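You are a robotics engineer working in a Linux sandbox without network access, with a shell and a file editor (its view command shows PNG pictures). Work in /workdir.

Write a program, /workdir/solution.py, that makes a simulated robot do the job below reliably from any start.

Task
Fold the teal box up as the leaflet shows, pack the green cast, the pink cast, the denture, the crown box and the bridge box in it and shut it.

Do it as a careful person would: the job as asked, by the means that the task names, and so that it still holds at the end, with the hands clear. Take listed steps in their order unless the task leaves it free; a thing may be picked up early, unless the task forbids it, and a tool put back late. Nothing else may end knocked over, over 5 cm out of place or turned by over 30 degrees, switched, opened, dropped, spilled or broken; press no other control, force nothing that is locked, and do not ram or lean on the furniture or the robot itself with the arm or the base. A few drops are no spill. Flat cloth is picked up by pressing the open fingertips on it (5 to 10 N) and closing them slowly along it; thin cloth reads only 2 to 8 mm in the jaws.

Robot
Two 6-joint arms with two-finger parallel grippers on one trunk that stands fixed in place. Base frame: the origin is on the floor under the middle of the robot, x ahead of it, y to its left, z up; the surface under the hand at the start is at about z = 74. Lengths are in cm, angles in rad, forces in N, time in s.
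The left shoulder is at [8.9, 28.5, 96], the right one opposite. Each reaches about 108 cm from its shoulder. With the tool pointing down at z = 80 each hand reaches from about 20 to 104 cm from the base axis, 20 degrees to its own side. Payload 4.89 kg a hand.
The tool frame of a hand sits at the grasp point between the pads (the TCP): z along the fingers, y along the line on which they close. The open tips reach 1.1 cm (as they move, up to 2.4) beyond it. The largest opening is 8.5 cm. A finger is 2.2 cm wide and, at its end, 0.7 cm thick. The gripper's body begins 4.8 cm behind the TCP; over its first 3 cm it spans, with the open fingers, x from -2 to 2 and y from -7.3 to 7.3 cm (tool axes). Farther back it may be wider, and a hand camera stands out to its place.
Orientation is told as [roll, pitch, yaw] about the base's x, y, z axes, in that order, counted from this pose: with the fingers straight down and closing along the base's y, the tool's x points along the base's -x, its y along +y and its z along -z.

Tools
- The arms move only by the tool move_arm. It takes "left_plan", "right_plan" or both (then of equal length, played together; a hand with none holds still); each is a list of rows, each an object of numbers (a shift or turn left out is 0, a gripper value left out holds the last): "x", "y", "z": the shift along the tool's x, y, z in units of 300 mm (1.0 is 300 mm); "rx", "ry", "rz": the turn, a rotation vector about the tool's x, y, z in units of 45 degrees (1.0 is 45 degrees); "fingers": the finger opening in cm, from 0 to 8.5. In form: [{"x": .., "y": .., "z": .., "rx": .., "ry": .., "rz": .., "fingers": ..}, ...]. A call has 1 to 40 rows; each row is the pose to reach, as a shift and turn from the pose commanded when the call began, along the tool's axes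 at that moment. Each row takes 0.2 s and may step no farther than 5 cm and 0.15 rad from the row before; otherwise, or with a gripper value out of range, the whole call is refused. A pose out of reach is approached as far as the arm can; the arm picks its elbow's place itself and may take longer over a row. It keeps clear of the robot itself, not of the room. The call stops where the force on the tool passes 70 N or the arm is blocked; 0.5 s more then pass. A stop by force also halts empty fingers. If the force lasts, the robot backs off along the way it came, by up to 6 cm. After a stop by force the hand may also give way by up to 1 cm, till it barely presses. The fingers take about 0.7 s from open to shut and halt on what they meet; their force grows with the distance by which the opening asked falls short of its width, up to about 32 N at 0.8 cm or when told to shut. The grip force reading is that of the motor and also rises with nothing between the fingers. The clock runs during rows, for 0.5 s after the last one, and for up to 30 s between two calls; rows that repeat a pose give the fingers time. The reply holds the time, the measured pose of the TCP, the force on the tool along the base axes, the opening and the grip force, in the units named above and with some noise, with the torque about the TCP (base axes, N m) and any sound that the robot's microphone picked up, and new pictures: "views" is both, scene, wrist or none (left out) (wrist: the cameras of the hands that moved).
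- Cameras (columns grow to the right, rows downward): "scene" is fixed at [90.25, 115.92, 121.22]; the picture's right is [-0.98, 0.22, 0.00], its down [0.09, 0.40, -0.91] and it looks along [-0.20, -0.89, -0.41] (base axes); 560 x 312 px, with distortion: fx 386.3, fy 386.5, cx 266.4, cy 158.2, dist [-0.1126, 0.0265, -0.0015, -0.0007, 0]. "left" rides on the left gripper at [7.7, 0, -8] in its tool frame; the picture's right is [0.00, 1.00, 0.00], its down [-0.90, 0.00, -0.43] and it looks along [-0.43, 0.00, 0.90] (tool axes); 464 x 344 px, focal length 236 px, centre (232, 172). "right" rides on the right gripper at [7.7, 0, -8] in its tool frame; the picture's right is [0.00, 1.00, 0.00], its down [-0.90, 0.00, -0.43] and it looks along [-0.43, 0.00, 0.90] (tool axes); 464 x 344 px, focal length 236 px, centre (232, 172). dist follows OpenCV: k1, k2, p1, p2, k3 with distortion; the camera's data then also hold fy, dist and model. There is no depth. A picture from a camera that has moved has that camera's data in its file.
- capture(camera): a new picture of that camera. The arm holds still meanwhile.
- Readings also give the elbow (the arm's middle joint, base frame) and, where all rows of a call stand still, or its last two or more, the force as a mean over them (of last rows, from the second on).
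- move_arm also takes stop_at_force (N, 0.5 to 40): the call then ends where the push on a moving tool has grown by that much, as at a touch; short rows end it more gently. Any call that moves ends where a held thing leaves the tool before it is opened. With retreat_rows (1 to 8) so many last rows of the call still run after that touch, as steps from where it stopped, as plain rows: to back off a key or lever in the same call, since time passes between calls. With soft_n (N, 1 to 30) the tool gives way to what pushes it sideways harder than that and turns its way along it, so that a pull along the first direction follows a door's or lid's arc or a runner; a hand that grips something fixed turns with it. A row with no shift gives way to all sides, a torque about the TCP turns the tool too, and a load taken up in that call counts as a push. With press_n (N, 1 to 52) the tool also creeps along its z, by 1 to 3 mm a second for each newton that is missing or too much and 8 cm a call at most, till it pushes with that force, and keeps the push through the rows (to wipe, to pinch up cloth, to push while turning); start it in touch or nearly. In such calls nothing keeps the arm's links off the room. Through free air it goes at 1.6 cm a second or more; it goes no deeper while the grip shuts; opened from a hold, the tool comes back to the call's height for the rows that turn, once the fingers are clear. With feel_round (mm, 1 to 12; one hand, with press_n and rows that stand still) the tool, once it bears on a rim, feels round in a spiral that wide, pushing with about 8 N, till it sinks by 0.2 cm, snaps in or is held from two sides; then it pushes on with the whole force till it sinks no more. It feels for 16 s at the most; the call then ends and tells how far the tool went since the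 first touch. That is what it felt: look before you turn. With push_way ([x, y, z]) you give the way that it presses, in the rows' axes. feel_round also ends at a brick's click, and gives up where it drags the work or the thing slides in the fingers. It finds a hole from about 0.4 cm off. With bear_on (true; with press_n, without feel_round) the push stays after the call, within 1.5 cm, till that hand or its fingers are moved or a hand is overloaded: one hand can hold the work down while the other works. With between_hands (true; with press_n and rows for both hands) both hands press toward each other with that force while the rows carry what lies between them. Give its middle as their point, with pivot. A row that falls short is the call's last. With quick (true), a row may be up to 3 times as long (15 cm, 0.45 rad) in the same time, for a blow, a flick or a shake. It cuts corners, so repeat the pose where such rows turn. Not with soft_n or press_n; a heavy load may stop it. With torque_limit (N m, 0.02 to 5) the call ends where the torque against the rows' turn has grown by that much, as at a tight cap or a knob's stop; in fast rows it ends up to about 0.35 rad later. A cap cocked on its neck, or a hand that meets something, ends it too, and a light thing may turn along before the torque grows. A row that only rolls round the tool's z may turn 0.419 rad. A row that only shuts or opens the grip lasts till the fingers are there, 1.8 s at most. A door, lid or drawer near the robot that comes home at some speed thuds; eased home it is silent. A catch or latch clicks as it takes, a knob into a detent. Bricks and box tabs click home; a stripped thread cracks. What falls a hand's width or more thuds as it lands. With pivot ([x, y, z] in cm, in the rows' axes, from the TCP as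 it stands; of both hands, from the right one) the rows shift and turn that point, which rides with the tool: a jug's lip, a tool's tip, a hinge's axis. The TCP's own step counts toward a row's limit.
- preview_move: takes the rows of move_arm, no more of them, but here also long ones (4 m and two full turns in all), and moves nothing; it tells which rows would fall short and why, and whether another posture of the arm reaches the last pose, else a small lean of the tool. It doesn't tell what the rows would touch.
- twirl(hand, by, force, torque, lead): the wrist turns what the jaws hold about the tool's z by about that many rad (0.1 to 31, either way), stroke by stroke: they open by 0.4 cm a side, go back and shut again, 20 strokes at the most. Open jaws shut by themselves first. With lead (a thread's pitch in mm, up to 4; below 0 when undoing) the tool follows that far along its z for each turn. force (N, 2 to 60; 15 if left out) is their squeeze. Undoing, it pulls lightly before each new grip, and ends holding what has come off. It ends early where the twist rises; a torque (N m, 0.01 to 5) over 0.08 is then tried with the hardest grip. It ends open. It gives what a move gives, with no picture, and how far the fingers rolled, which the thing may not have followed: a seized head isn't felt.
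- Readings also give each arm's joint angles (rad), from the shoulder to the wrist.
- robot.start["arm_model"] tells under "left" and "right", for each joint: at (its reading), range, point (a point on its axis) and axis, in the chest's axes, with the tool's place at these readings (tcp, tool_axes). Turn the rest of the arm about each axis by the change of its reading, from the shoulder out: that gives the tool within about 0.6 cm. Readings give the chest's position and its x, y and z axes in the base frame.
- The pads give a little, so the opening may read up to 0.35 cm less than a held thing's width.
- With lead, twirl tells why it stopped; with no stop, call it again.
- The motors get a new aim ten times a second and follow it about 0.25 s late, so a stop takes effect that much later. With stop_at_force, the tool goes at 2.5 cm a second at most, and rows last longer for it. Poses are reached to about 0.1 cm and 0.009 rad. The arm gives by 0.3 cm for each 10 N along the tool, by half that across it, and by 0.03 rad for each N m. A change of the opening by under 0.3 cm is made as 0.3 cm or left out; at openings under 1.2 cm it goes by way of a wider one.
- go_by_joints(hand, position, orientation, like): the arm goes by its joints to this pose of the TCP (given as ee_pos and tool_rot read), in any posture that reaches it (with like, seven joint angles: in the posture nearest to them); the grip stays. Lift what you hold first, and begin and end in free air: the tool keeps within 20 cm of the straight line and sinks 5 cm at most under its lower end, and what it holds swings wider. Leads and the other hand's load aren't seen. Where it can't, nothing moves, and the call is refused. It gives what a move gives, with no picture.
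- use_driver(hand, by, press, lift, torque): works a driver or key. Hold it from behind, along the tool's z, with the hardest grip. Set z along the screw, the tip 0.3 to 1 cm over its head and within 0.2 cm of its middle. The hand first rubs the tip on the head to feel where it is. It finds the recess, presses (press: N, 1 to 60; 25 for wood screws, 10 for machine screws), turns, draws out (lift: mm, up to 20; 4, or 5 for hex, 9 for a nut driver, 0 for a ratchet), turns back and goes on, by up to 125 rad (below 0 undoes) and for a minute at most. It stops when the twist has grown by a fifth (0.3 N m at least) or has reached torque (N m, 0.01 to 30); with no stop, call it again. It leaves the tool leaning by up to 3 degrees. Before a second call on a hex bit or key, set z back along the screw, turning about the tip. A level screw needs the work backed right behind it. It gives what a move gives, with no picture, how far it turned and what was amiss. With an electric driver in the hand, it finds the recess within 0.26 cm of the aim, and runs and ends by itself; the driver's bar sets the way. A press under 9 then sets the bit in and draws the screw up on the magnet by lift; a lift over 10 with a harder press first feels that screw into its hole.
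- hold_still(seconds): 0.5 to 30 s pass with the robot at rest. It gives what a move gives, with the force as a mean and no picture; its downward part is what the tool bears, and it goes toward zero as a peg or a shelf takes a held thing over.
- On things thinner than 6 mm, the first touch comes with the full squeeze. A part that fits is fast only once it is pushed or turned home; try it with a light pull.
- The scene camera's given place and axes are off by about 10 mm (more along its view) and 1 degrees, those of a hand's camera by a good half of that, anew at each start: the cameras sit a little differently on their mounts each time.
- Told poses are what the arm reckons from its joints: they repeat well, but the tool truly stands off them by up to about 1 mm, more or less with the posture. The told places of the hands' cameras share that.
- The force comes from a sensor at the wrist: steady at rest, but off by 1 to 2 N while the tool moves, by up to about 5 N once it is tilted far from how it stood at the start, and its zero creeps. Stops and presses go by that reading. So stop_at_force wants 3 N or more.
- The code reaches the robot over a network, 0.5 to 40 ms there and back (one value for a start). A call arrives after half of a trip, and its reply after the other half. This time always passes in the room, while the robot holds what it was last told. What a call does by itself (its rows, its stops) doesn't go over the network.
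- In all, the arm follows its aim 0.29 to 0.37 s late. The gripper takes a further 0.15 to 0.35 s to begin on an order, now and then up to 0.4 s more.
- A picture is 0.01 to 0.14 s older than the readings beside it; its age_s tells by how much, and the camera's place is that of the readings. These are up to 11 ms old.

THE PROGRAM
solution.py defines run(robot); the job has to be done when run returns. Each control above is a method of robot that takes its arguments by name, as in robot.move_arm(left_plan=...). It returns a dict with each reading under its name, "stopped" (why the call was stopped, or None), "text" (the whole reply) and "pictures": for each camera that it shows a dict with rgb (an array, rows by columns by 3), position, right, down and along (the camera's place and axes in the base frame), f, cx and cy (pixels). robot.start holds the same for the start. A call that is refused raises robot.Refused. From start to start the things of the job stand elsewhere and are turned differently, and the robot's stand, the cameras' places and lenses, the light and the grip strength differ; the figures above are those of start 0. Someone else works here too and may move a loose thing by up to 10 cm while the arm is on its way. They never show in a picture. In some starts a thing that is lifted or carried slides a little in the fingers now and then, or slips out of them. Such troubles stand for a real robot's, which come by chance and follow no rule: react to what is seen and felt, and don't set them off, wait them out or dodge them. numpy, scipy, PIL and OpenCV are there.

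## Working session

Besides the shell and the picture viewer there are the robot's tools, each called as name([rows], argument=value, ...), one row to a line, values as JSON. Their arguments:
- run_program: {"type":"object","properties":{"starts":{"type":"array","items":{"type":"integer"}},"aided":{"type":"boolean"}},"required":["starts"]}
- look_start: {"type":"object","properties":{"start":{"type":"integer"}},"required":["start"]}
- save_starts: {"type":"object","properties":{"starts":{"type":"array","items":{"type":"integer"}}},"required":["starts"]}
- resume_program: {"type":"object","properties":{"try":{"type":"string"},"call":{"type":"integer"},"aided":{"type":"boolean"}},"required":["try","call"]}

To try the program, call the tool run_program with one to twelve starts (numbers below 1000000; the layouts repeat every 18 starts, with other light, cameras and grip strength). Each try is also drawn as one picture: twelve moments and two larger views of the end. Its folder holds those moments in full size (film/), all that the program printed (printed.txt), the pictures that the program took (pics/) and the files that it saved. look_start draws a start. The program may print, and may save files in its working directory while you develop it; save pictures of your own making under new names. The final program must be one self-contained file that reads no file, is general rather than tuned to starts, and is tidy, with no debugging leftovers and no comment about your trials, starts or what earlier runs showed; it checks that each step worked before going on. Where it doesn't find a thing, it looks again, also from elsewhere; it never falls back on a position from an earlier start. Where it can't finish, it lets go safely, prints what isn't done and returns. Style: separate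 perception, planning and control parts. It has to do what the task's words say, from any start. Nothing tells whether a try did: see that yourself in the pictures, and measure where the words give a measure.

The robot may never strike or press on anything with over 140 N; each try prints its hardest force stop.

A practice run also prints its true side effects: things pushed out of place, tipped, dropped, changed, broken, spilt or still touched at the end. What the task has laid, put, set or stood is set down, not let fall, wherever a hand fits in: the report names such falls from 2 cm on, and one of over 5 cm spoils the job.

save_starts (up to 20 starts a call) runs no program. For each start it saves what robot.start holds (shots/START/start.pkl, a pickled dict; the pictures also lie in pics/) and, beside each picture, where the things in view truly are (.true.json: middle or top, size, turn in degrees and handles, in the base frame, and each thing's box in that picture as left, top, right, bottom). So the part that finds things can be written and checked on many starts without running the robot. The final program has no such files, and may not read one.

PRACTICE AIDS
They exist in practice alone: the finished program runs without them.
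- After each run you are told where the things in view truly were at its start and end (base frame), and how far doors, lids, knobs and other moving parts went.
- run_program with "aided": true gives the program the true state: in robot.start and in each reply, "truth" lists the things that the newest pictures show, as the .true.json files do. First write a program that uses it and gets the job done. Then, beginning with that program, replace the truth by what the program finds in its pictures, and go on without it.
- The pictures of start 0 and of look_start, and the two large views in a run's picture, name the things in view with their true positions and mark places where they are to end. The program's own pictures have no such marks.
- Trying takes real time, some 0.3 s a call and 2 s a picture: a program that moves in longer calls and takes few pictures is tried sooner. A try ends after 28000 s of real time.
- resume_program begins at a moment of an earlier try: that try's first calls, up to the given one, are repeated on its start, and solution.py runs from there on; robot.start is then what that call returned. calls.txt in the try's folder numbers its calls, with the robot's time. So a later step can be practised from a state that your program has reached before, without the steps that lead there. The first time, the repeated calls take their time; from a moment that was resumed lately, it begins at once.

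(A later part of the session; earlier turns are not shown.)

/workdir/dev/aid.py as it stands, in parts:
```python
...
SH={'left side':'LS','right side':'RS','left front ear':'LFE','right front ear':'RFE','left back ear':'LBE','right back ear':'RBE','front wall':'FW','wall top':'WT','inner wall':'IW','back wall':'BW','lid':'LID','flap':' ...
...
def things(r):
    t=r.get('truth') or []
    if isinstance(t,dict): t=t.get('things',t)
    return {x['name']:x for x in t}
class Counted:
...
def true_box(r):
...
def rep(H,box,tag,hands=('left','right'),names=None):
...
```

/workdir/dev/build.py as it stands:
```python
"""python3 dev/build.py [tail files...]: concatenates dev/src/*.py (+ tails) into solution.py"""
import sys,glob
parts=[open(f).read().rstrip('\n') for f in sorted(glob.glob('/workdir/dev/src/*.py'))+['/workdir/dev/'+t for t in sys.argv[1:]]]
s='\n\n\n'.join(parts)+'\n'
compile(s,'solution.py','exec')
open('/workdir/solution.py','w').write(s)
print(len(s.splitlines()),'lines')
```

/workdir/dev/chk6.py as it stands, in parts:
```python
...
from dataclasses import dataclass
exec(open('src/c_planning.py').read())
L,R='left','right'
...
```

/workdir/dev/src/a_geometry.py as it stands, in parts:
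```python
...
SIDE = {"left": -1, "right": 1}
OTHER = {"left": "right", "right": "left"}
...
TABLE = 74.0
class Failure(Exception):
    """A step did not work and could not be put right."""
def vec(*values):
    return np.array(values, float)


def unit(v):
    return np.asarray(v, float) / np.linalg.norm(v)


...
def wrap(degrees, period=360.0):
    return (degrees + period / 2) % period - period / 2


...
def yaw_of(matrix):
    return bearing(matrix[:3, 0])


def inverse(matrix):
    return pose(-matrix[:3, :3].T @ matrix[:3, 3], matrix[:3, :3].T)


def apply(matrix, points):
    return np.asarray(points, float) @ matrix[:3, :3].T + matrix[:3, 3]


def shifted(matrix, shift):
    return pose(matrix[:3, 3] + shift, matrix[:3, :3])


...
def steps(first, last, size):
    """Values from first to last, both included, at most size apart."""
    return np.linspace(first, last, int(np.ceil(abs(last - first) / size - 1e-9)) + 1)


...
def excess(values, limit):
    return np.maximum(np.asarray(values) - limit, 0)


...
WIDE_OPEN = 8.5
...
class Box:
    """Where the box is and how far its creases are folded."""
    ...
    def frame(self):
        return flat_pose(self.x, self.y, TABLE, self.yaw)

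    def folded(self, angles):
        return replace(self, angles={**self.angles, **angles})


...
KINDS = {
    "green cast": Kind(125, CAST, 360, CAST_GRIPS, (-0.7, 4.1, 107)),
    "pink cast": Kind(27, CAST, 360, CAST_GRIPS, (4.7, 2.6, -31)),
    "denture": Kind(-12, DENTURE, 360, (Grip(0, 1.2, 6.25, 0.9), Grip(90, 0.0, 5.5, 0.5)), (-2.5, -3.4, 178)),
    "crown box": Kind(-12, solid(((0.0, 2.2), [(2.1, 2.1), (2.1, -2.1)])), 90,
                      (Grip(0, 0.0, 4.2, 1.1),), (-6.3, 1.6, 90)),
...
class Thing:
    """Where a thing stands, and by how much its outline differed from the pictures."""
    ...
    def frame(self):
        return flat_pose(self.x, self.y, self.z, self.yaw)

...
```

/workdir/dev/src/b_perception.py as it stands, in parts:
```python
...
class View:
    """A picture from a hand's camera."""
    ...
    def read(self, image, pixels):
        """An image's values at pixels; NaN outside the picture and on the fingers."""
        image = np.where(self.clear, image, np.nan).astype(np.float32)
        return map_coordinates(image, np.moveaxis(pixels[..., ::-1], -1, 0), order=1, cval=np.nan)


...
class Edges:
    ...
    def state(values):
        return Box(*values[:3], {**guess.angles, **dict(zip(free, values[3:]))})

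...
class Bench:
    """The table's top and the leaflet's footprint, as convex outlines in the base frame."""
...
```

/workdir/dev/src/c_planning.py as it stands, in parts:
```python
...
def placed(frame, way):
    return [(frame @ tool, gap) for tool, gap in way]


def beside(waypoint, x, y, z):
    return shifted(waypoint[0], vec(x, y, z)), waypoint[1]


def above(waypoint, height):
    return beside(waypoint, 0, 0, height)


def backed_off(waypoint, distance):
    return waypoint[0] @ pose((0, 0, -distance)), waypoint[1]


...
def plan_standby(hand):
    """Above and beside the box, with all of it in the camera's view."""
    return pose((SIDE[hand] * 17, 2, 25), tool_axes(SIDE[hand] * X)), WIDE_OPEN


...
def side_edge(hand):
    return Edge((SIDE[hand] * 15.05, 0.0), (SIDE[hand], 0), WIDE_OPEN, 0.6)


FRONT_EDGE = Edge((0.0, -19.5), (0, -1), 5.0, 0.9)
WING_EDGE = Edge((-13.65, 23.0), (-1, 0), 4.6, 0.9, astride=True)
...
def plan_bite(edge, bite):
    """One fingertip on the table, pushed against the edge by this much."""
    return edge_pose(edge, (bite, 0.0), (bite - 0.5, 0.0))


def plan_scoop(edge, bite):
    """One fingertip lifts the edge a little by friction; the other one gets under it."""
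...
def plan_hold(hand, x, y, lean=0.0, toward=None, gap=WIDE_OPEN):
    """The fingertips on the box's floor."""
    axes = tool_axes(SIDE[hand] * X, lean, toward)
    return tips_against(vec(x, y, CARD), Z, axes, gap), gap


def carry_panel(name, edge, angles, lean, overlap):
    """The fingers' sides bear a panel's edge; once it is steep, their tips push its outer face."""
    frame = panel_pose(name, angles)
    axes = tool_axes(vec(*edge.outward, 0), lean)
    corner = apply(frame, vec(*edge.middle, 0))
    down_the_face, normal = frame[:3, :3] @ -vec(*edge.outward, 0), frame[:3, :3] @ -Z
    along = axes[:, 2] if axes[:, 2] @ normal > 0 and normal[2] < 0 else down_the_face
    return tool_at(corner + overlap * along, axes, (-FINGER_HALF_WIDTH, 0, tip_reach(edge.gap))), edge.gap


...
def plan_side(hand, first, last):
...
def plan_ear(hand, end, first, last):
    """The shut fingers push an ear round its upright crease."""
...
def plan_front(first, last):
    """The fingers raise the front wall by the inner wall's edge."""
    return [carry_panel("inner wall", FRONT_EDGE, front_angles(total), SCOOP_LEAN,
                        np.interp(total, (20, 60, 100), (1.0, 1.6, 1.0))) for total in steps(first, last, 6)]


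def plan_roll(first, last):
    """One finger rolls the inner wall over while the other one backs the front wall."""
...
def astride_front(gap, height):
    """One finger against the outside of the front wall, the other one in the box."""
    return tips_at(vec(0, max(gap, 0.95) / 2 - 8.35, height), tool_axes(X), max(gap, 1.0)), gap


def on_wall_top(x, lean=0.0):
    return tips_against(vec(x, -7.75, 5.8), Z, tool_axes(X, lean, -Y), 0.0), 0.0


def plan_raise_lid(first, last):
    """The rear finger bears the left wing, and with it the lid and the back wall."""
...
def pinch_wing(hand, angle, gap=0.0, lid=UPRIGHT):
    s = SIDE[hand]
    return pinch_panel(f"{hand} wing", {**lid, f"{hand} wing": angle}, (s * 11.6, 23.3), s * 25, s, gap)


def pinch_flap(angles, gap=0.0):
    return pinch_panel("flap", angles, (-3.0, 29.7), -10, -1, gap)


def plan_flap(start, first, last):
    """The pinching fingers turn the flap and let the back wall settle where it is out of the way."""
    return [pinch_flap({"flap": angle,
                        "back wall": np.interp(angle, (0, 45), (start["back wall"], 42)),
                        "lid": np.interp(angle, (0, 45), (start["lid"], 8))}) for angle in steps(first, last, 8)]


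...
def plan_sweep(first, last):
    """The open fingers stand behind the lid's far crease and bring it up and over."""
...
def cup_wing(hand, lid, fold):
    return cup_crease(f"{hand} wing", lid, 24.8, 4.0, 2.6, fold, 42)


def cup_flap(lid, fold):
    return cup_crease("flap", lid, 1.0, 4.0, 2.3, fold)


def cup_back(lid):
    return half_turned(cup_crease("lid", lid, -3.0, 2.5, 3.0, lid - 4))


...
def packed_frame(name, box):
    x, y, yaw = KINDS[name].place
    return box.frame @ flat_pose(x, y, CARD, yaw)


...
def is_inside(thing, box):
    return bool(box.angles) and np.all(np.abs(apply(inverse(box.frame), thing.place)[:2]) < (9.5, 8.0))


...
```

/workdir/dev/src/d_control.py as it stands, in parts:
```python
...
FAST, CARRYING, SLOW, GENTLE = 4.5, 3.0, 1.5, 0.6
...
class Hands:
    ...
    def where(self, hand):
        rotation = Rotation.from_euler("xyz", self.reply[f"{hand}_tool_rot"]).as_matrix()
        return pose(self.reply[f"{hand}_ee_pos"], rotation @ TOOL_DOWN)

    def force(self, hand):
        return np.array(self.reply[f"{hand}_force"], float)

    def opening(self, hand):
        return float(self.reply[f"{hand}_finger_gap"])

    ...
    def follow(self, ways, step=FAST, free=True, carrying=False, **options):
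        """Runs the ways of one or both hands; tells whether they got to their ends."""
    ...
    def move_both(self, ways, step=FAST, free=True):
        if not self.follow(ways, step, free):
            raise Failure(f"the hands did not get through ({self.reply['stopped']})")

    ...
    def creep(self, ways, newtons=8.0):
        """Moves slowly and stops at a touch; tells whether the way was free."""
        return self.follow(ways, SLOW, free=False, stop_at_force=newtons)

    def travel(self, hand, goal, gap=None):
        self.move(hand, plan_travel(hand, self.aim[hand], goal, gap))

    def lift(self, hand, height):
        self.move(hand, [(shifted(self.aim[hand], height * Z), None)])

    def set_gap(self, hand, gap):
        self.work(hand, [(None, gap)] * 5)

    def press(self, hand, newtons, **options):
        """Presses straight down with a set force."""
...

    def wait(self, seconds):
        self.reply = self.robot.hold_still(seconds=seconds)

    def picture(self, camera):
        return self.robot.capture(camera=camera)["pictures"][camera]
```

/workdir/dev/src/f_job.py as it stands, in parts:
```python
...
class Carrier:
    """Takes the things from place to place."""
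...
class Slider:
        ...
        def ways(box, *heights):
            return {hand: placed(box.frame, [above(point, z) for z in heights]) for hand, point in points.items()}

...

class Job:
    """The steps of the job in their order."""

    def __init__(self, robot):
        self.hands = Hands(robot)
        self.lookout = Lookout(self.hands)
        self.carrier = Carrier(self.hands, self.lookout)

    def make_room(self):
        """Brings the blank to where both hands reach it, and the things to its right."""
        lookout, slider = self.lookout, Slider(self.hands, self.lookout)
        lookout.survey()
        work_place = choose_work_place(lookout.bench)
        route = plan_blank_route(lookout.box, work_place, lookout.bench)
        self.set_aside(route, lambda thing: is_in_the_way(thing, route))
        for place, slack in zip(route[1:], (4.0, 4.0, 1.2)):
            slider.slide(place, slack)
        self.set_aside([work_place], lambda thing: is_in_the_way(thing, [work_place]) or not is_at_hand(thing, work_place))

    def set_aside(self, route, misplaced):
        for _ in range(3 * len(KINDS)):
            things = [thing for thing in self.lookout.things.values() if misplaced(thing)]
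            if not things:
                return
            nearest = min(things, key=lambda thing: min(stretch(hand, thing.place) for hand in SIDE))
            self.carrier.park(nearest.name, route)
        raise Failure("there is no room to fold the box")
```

View /workdir/v/a.png

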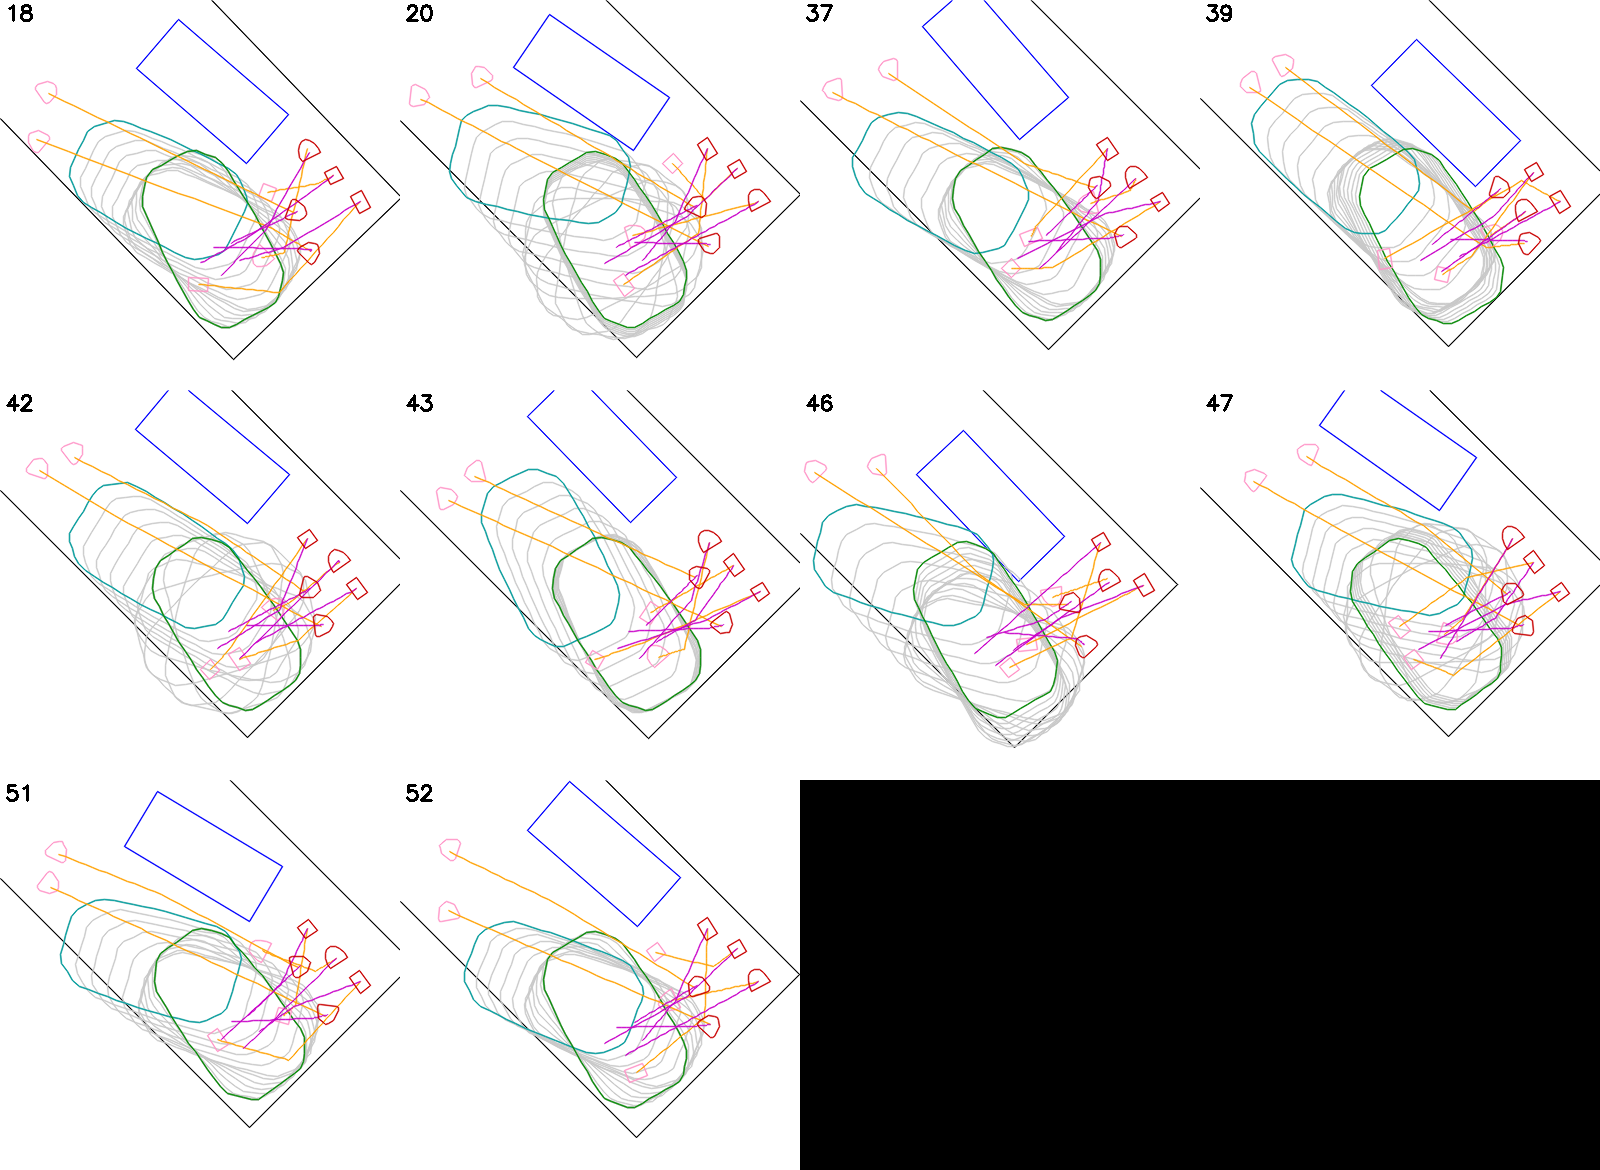

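```bash
cd /workdir/dev && python3 - <<'E'
f=open('src/f_job.py').read()
i=f.index('class Job:')
f=f[:i]+'''class Folder:
    """Folds the box and shuts it; ways are given in the box frame."""

    def __init__(self, hands, lookout):
        self.hands, self.lookout = hands, lookout

    def angle(self, name):
        return self.lookout.box.angles.get(name, 0.0)

    def expect(self, angles):
        self.lookout.box = self.lookout.box.folded(angles)

    def at_box(self, ways):
        return {hand: placed(self.lookout.box.frame, way) for hand, way in ways.items()}

    def move(self, **ways):
        self.hands.move_both(self.at_box(ways))

    def work(self, step=SLOW, **ways):
        self.hands.move_both(self.at_box(ways), step, free=False)

    def go_to_standby(self):
        for hand in SIDE:
            self.hands.travel(hand, *self.at_box({hand: [plan_standby(hand)]})[hand][0])

    def withdraw(self, first):
        """Both hands rise from the box, one after the other, and go to where they see it."""
        for hand in (first, OTHER[first]):
            self.hands.lift(hand, 3)
        self.hands.move_both({hand: [(shifted(aim, excess(TABLE + 15, aim[2, 3]) * Z), None)]
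                              + self.at_box({hand: [plan_standby(hand)]})[hand] + [(None, None)]
                              for hand, aim in self.hands.aim.items()})

    def until(self, done, action, hand, ranges, task):
        """Repeats an action of a hand until a look at the box shows that it has worked."""
        for attempt in range(3):
            try:
                action(attempt)
            except Failure as trouble:
                print(f"Trouble while trying to {task}: {trouble}.")
                self.hands.release()
            self.withdraw(hand)
            self.lookout.look_at_box(ranges)
            if done():
                return
        raise Failure(f"could not {task}")

    def come_down(self, hand, start, holding, newtons):
        """One hand comes to the start of its way while the other one holds the box down."""
        holder = OTHER[hand]
        self.move(**{hand: [above(start, 13)]})
        self.move(**{hand: [above(start, 6.5)], holder: [above(holding, 13), above(holding, 6.5)]})
        if not self.hands.creep(self.at_box({hand: [above(start, 0.3)], holder: [above(holding, 0.3)]}), 10):
            raise Failure("something is under the fingers")
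        self.hands.press(holder, newtons, bear_on=True)

    def scoop(self, hand, edge, holding):
        """Feels for a flat panel's edge and gets the fingers under it."""
        self.come_down(hand, plan_bite(edge, -0.7), holding, 30)
        self.work(**{hand: [plan_bite(edge, -0.5)] * 3})
        unloaded, outward = self.hands.force(hand), self.lookout.box.frame[:3, :3] @ vec(*edge.outward, 0)
        for bite in steps(0.2, 1.2, 0.25):
            self.work(**{hand: [plan_bite(edge, bite)] * 3})
            push = (self.hands.force(hand) - unloaded) @ outward
            if push > 1.5:
                bite += (6 - push) / 20
                break
        self.work(**{hand: plan_scoop(edge, bite)})

    # ---- The steps of the leaflet ----

    def fold(self):
        self.go_to_standby()
        self.lookout.calibrate([self.lookout.view(hand) for hand in SIDE])
        for hand in ("right", "left"):
            self.fold_side(hand)
        for hand in ("right", "left"):
            self.fold_ear(hand, "front")
        self.raise_front()
        self.lock_front()
        for hand in ("right", "left"):
            self.fold_ear(hand, "back")
        self.fold_wings()
        self.fold_flap()

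    def fold_side(self, hand):
        """The side is laid almost flat on the floor, so that it springs back to upright."""
        name, holding = f"{hand} side", plan_hold(OTHER[hand], -SIDE[hand] * 4, 0, 12)

        def action(attempt):
            first = 20 if self.angle(name) < 28 else self.angle(name) - 20
            way = plan_side(hand, first, 160 + 5 * attempt)
            if self.angle(name) < 28:
                self.scoop(hand, side_edge(hand), holding)
            else:
                self.come_down(hand, beside(way[0], SIDE[hand] * 2, 0, 0), holding, 30)
            self.work(FAST, **{hand: way})
            self.hands.wait(6)
            self.work(FAST, **{hand: plan_side(hand, 152, 72)})

        self.until(lambda: self.angle(name) > 84, action, hand, {name: (0, 108)}, f"fold the {name}")

    def fold_ear(self, hand, end):
        name = f"{hand} {end} ear"
        holding = plan_hold(OTHER[hand], -SIDE[hand] * 4, 2.5 if end == "front" else -2, 10)

        def action(_):
            way = plan_ear(hand, end, -60, 150)
            self.come_down(hand, way[0], holding, 15)
            self.work(**{hand: way})
            self.hands.wait(5)
            self.work(FAST, **{hand: plan_ear(hand, end, 140, 60)})
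            self.expect({name: 86})

        self.until(lambda: self.angle(name) > 60, action, hand, {f"{hand} side": (66, 102)}, f"fold the {name}")

    def raise_front(self):
        def action(_):
            self.scoop("right", FRONT_EDGE, FRONT_HOLD)
            self.work(right=plan_front(16, 99))
            self.hands.wait(2)
            way = plan_front(94, 35)
            self.work(right=way + [beside(way[-1], 0, -3, 0)])

        self.until(lambda: self.angle("front wall") > 25, action, "right",
                   {"front wall": (0, 90), "inner wall": (0, 24)}, "raise the front wall")

    def lock_front(self):
        """Rolls the inner wall over the ears, squeezes the double wall and presses its tabs home."""
        def action(_):
            way = plan_roll(35, 250)
            start = beside(way[0], 0, -3, 0)
            self.come_down("right", start, FRONT_HOLD, 30)
            self.work(right=[start] + way[:22])
            for index in range(22, len(way), 2):
                self.work(right=way[index:index + 2])
                if np.linalg.norm(self.hands.force("right")) > 30:
                    raise Failure("the inner wall is jammed")
            self.work(FAST, right=[astride_front(3.0, 1.7)] + [astride_front(3.0, 0.65)] * 2)
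            self.work(FAST, right=[astride_front(1.9, 0.6)] * 4 + [astride_front(0.0, 0.6)] * 10)
            self.hands.set_gap("right", 3.0)
            top = on_wall_top(0)
            self.move(right=[(above(top, 1.7)[0], 3.0)] + [above(top, 1.7)] * 4 + [above(top, 0.4)])
            for newtons in (8, 15, 28):
                self.hands.press("right", newtons)
            self.hands.wait(2)
            self.expect({"wall top": 92, "inner wall": 88, **{name: 90 for name in self.lookout.box.angles
                                                              if name.endswith(("side", "ear"))}})

        self.until(lambda: abs(self.angle("front wall") - 90) < 8 and self.hands.clicks > 0, action, "right",
                   {"front wall": (30, 96)}, "lock the front wall")

    def fold_wings(self):
        """The left hand raises the lid by its left wing and holds it while the right wing is folded."""
        holding = plan_hold("right", 3.5, -0.5, 18, gap=6)

        def twist(hand, top):
            self.work(**{hand: [pinch_wing(hand, angle) for angle in (*steps(0, top, 6), *[top] * 6)]})
            self.work(FAST, **{hand: [pinch_wing(hand, angle) for angle in steps(top, 50, 10)]})

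        def action(_):
            self.scoop("left", WING_EDGE, holding)
            self.work(left=plan_raise_lid(8, 92))
            self.work(left=[pinch_wing("left", 0, 4.6)] * 2 + [pinch_wing("left", 0)] * 6)
            twist("left", 120)
            self.hands.lift("right", 4)
            astride = pinch_wing("right", 0, 4.0)
            self.move(right=[above(holding, 8), (beside(holding, 10, -2, 18)[0], 4.0),
                             beside(backed_off(astride, 7), 3, 0, 0), backed_off(astride, 6), astride])
            self.hands.set_gap("right", 0.0)
            twist("right", 112)
            astride = pinch_wing("right", 50, 3.0)
            self.work(FAST, right=[astride] * 4 + [backed_off(astride, 8), plan_standby("right")])
            leaning = [{"back wall": angle, "lid": 2} for angle in steps(80, 52, 7)]
            astride = pinch_wing("left", 50, 3.0, leaning[-1])
            self.work(left=[pinch_wing("left", 50, 0.0, lid) for lid in leaning] + [astride] * 4)
            self.work(FAST, left=[backed_off(astride, 7)])
            self.expect({"left wing": 52, "right wing": 52})

        self.until(lambda: min(map(self.angle, ("back wall", "left wing", "right wing"))) > 30, action, "left",
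                   {"back wall": (0, 72), "left wing": (0, 84), "right wing": (0, 84)}, "fold the lid's wings")

    def fold_flap(self):
        holding = plan_hold("right", 3.5, -0.5, 25, gap=6)

        def action(_):
            lid = {name: self.angle(name) for name in ("back wall", "lid")}
            astride = pinch_flap({**lid, "flap": self.angle("flap")}, 6.0)
            self.move(left=[beside(backed_off(astride, 6), -6, -4, 5), backed_off(astride, 6)],
                      right=[above(holding, 13), above(holding, 6.5)])
            self.work(right=[above(holding, 0.3)])
            self.hands.press("right", 25, bear_on=True)
            self.work(left=[astride])
            self.hands.set_gap("left", 0.0)
            way = plan_flap(lid, self.angle("flap"), 108)
            self.work(left=way + way[-1:] * 6)
            way = plan_flap(lid, 100, 50)
            astride = (way[-1][0], 3.0)
            self.work(FAST, left=way + [astride] * 4 + [backed_off(astride, 8)])

        self.until(lambda: self.angle("flap") > 30, action, "left",
                   {"back wall": (24, 72), "flap": (0, 84)}, "fold the lid's flap")

    # ---- Shutting ----

    def shut(self):
        self.go_to_standby()
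        self.lookout.look_at_box({"back wall": (24, 72)})

        def action(_):
            self.sweep_lid()
            self.tuck_wings()
            self.tuck_flap()
            self.expect({"back wall": 88, "left wing": 88, "right wing": 88, "flap": 88})

        self.until(lambda: self.angle("back wall") + self.angle("lid") > 172, action, "right",
                   {"lid": (0, 92)}, "shut the lid")

    def sweep_lid(self):
        """The left hand brings the lid over, and the right one takes hold of its right wing."""
        holding = on_wall_top(2, 32)
        way = plan_sweep(self.angle("back wall") + self.angle("lid") - 8, 128)
        self.move(left=[beside(way[0], -18, 1, 12), beside(way[0], -10, 3, 4), beside(way[0], 0, 3, 1)],
                  right=[above(holding, 8), above(holding, 2)])
        self.work(right=[above(holding, 0.3)])
        self.hands.press("right", 12, bear_on=True)
        self.work(2.5, left=way)
        self.hands.wait(3)
        self.work(left=plan_sweep(122, 113))
        self.hands.lift("right", 3)
        hook = cup_wing("right", 20, 35)
        self.move(right=[beside(holding, 10, -3, 6), beside(hook, 9, -2, 1), beside(hook, 4, 1, 0), hook,
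                         cup_wing("right", 25, 35)])

    def tuck_wings(self):
        """Both hands squeeze the wings in and lower the lid till they are between the sides."""
        behind, hook = plan_sweep(113, 113)[0], cup_wing("left", 21, 35)
        self.move(left=[beside(behind, 0, 2, 1), beside(behind, -6, 4, 4), beside(hook, -5, 3, 3),
                        beside(hook, -3, 1, 0), hook, cup_wing("left", 25, 35)])
        self.work(GENTLE, **{hand: [cup_wing(hand, 25, fold) for fold in np.repeat(steps(45, 110, 10), 2)]
                             for hand in SIDE})
        self.work(**{hand: [cup_wing(hand, lid, 110) for lid in steps(25, 68, 3)] for hand in SIDE})

    def tuck_flap(self):
        """The left hand backs the box while the right one squeezes the flap in and presses the lid home."""
        loose, back = cup_wing("left", 68, 70), cup_back(68)
        self.work(FAST, left=[loose] * 3 + [backed_off(loose, 6)])
        self.move(left=[beside(backed_off(back, 6), -3, 0, 4), backed_off(back, 3)])
        self.work(GENTLE, left=[back])
        loose, hook = cup_wing("right", 68, 70), cup_flap(60, 38)
        self.work(FAST, right=[loose] * 3 + [backed_off(loose, 6)])
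        self.move(right=[beside(backed_off(hook, 6), 3, 0, 2), backed_off(hook, 3), hook])
        self.work(GENTLE, right=[cup_flap(65, fold) for fold in np.repeat(steps(50, 118, 10), 2)])
        self.work(GENTLE, right=[cup_flap(lid, 118) for lid in steps(65, 78, 2)])
        self.work(right=[cup_flap(78, fold) for fold in steps(100, 0, 20)])
        self.work(GENTLE, right=[cup_flap(lid, 0) for lid in (83, 87, 90, 90, 90)])
        self.move(left=[backed_off(back, 6), beside(backed_off(back, 6), -10, 0, 10)])
        self.hands.wait(3)


'''+f[i:]
f=f.replace('''        self.carrier = Carrier(self.hands, self.lookout)
''','''        self.carrier = Carrier(self.hands, self.lookout)
        self.folder = Folder(self.hands, self.lookout)
''')
open('src/f_job.py','w').write(f)
c=open('src/c_planning.py').read()
c=c.replace('''def carry_panel(name''','''FRONT_HOLD = plan_hold("left", -3.5, 5.5, 25, unit((-1, 1, 0)), 0.0)


def carry_panel(name''')
open('src/c_planning.py','w').write(c)
d=open('src/d_control.py').read()
d=d.replace('''    def wait(self''','''    def release(self):
        """Both hands loosen their grip and back away along their fingers."""
        for hand in SIDE:
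            here = (self.where(hand), min(self.opening(hand) + 1.5, WIDE_OPEN))
            self.follow({hand: [here] * 4 + [backed_off(here, 6)]}, SLOW)

    def wait(self''')
open('src/d_control.py','w').write(d)
E
cat > h.py <<'E'
# ---- dev harness: logs perception against the truth, saves views ----
import os,time,traceback
LOG=[]; CFG=dict(box_truth=False,verbose=False)
def truth_thing(T,name):
    t=T.get(name); return None if t is None else Thing(name,*t['centre'][:2],t['foot_top_z'][0],t['yaw'])
def save(tag,views,**k):
    with open('log.pkl','ab') as f: pickle.dump(dict(tag=tag,views=[v.raw for v in views],mounts={h:m.copy() for h,m in views[0].mounts.items()} if views else None,**k),f)
def stamp(s): return f"[{s.hands.robot.n} t={s.hands.reply.get('time_s',0):.0f}]"
def angs(a): return ' '.join(f'{SH[n]}={a[n]:.0f}' for n in SH if abs(a.get(n,0))>.6)
class DevLookout(Lookout):
    def view(s,hand):
        p=s.hands.picture(hand); T=things(s.hands.robot.last); s.hands.robot.T.update(T)
        v=View(hand,p,s.hands.where(hand),s.hands.opening(hand),s.mounts)
        v.raw=(hand,{k:p[k] for k in('rgb','position','right','down','along','f','cx','cy')},s.hands.where(hand),s.hands.opening(hand),T); return v
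    def boxerr(s,tag,views,**k):
        T={}
        for v in views: T.update(v.raw[4])
        if 'teal box' not in T: print(stamp(s),tag,'box',np.round([s.box.x,s.box.y,s.box.yaw],1),angs(s.box.angles)); save(tag,views,box=vars(s.box),**k); return
        F=true_box({'truth':list(T.values())}); d=inverse(F)@s.box.frame; A=dict(s.hands.robot.ang)
        print(stamp(s),tag,f'box {F[0,3]:.1f},{F[1,3]:.1f},{yaw_of(F):.1f} err {d[0,3]:.2f},{d[1,3]:.2f},{yaw_of(d):.1f}','| true',angs(A),'| seen',angs({n:s.box.angles[n] for n in k.get('ranges') or ()}))
        save(tag,views,box=vars(s.box),true=(F[0,3],F[1,3],yaw_of(F),A),**k)
        if CFG['box_truth'] and tag=='look': s.box=Box(F[0,3],F[1,3],yaw_of(F),{n:a for n,a in A.items() if abs(a)>1.5 or n in s.box.angles})
    def calibrate(s,views):
        super().calibrate(views); s.boxerr('calib',views); print('   mounts',*s.mounts.values())
    def follow_blank(s,hands,expected):
        s.kept=[]; old=s.view; s.view=lambda h:(s.kept.append(old(h)),s.kept[-1])[1]
        super().follow_blank(hands,expected); del s.view; print('   expected',np.round([expected.x,expected.y,expected.yaw],1),list(hands),end=' '); s.boxerr('blank',s.kept)
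    def look_at_box(s,ranges=None):
        before=vars(s.box); views=super().look_at_box(ranges); s.boxerr('look',views,ranges=ranges,before=before); return views
    def spot(s,name,views):
        ok=super().spot(name,views); T={}
        for v in views: T.update(v.raw[4])
        t=truth_thing(T,name); o=f'{stamp(s)} spot {name} {len(views)}v'
        if t: o+=f" true {t.x:.1f},{t.y:.1f},{t.z:.1f},{t.yaw:.0f} tilt {T[name]['tilt']}"
        if ok:
            f=s.things[name]; o+=(f' err {f.x-t.x:.2f},{f.y-t.y:.2f},{wrap(f.yaw-t.yaw,KINDS[name].symmetry):.0f}' if t else f' at {f.x:.1f},{f.y:.1f},{f.yaw:.0f}')+f' m{f.misfit:.2f}'
            if is_inside(f,s.box): d=inverse(packed_frame(name,s.box))@(t or f).frame; o+=f' inbox {d[0,3]:.2f},{d[1,3]:.2f},{wrap(yaw_of(d),KINDS[name].symmetry):.0f}'
        else: o+=' NOT FOUND'
        print(o)
        if len(views)==1: save('spot',views,name=name,box=vars(s.box))
        return ok
class DevCarrier(Carrier):
    def inhand(s,tag,name,tr):
        v=s.lookout.view(tr.hand); T=v.raw[4]; o=f'{stamp(s)}   {tag} {tr.hand[0]} gap {s.hands.opening(tr.hand):.2f}'
        if name in T: o+=f" intool {np.round(apply(inverse(s.hands.where(tr.hand)),T[name]['centre']),2)} yaw {wrap(T[name]['yaw']-yaw_of(s.hands.where(tr.hand))):.0f} tilt {T[name]['tilt']}"
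        print(o); save(tag,[v],name=name)
    def carry(s,name,tr):
        s.inhand('taken',name,tr); ok=super().carry(name,tr); s.inhand('carried' if ok else 'LOST',name,tr); return ok
    def take(s,tr):
        ok=super().take(tr)
        if not ok: print(stamp(s),'TAKE FAILED',s.hands.opening(tr.hand),np.round((s.hands.where(tr.hand)-tr.take)[:3,3],2))
        return ok
    def set_down(s,tr):
        ok=super().set_down(tr); print(stamp(s),f'  down {(s.hands.where(tr.hand)-tr.leave)[2,3]:.2f}'); return ok
class DevFolder(Folder):
    def work(s,step=SLOW,**ways):
        super().work(step,**ways)
        if CFG['verbose']: rep(s.hands,s.lookout.box.frame,'     w',list(ways))
def dev_job(robot,n=0,state=None):
    robot=Counted(robot,n); robot.T={}
    job=Job(robot); job.lookout=DevLookout(job.hands); job.carrier=DevCarrier(job.hands,job.lookout); job.folder=DevFolder(job.hands,job.lookout)
    if state:
        L=job.lookout; L.mounts.update({h:np.array(m) for h,m in state['mounts'].items()}); L.box=Box(**state['box']); L.bench=Bench(*map(np.array,state['bench'])); L.things={t['name']:Thing(**t) for t in state['things']}
        job.hands.aim={h:np.array(a) for h,a in state['aim'].items()}; job.hands.gap=dict(state['gap']); job.hands.clicks=state['clicks']; robot.ang=dict(state['ang'])
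    return job
def mark(job,tag):
    import json
    L=job.lookout; H=job.hands
    st=dict(n=H.robot.n,tag=tag,mounts={h:m.tolist() for h,m in L.mounts.items()},box=vars(L.box),bench=[L.bench.top.tolist(),L.bench.leaflet.tolist()],things=[vars(t) for t in L.things.values()],aim={h:a.tolist() for h,a in H.aim.items()},gap=H.gap,clicks=H.clicks,ang=H.robot.ang)
    with open('marks.jsonl','a') as f: f.write(json.dumps(st,default=float)+'\n')
    print(stamp(job),'==== MARK',tag,time.strftime('%H:%M:%S'))
E
cat > u1.py <<'E'
def run(robot):
    job=dev_job(robot)
    try:
        job.make_room(); mark(job,'room')
    except Exception: traceback.print_exc(file=__import__('sys').stdout)
    print('.\n'*40)
E
python3 build.py aid.py h.py u1.py
```

```text
2119 lines
```

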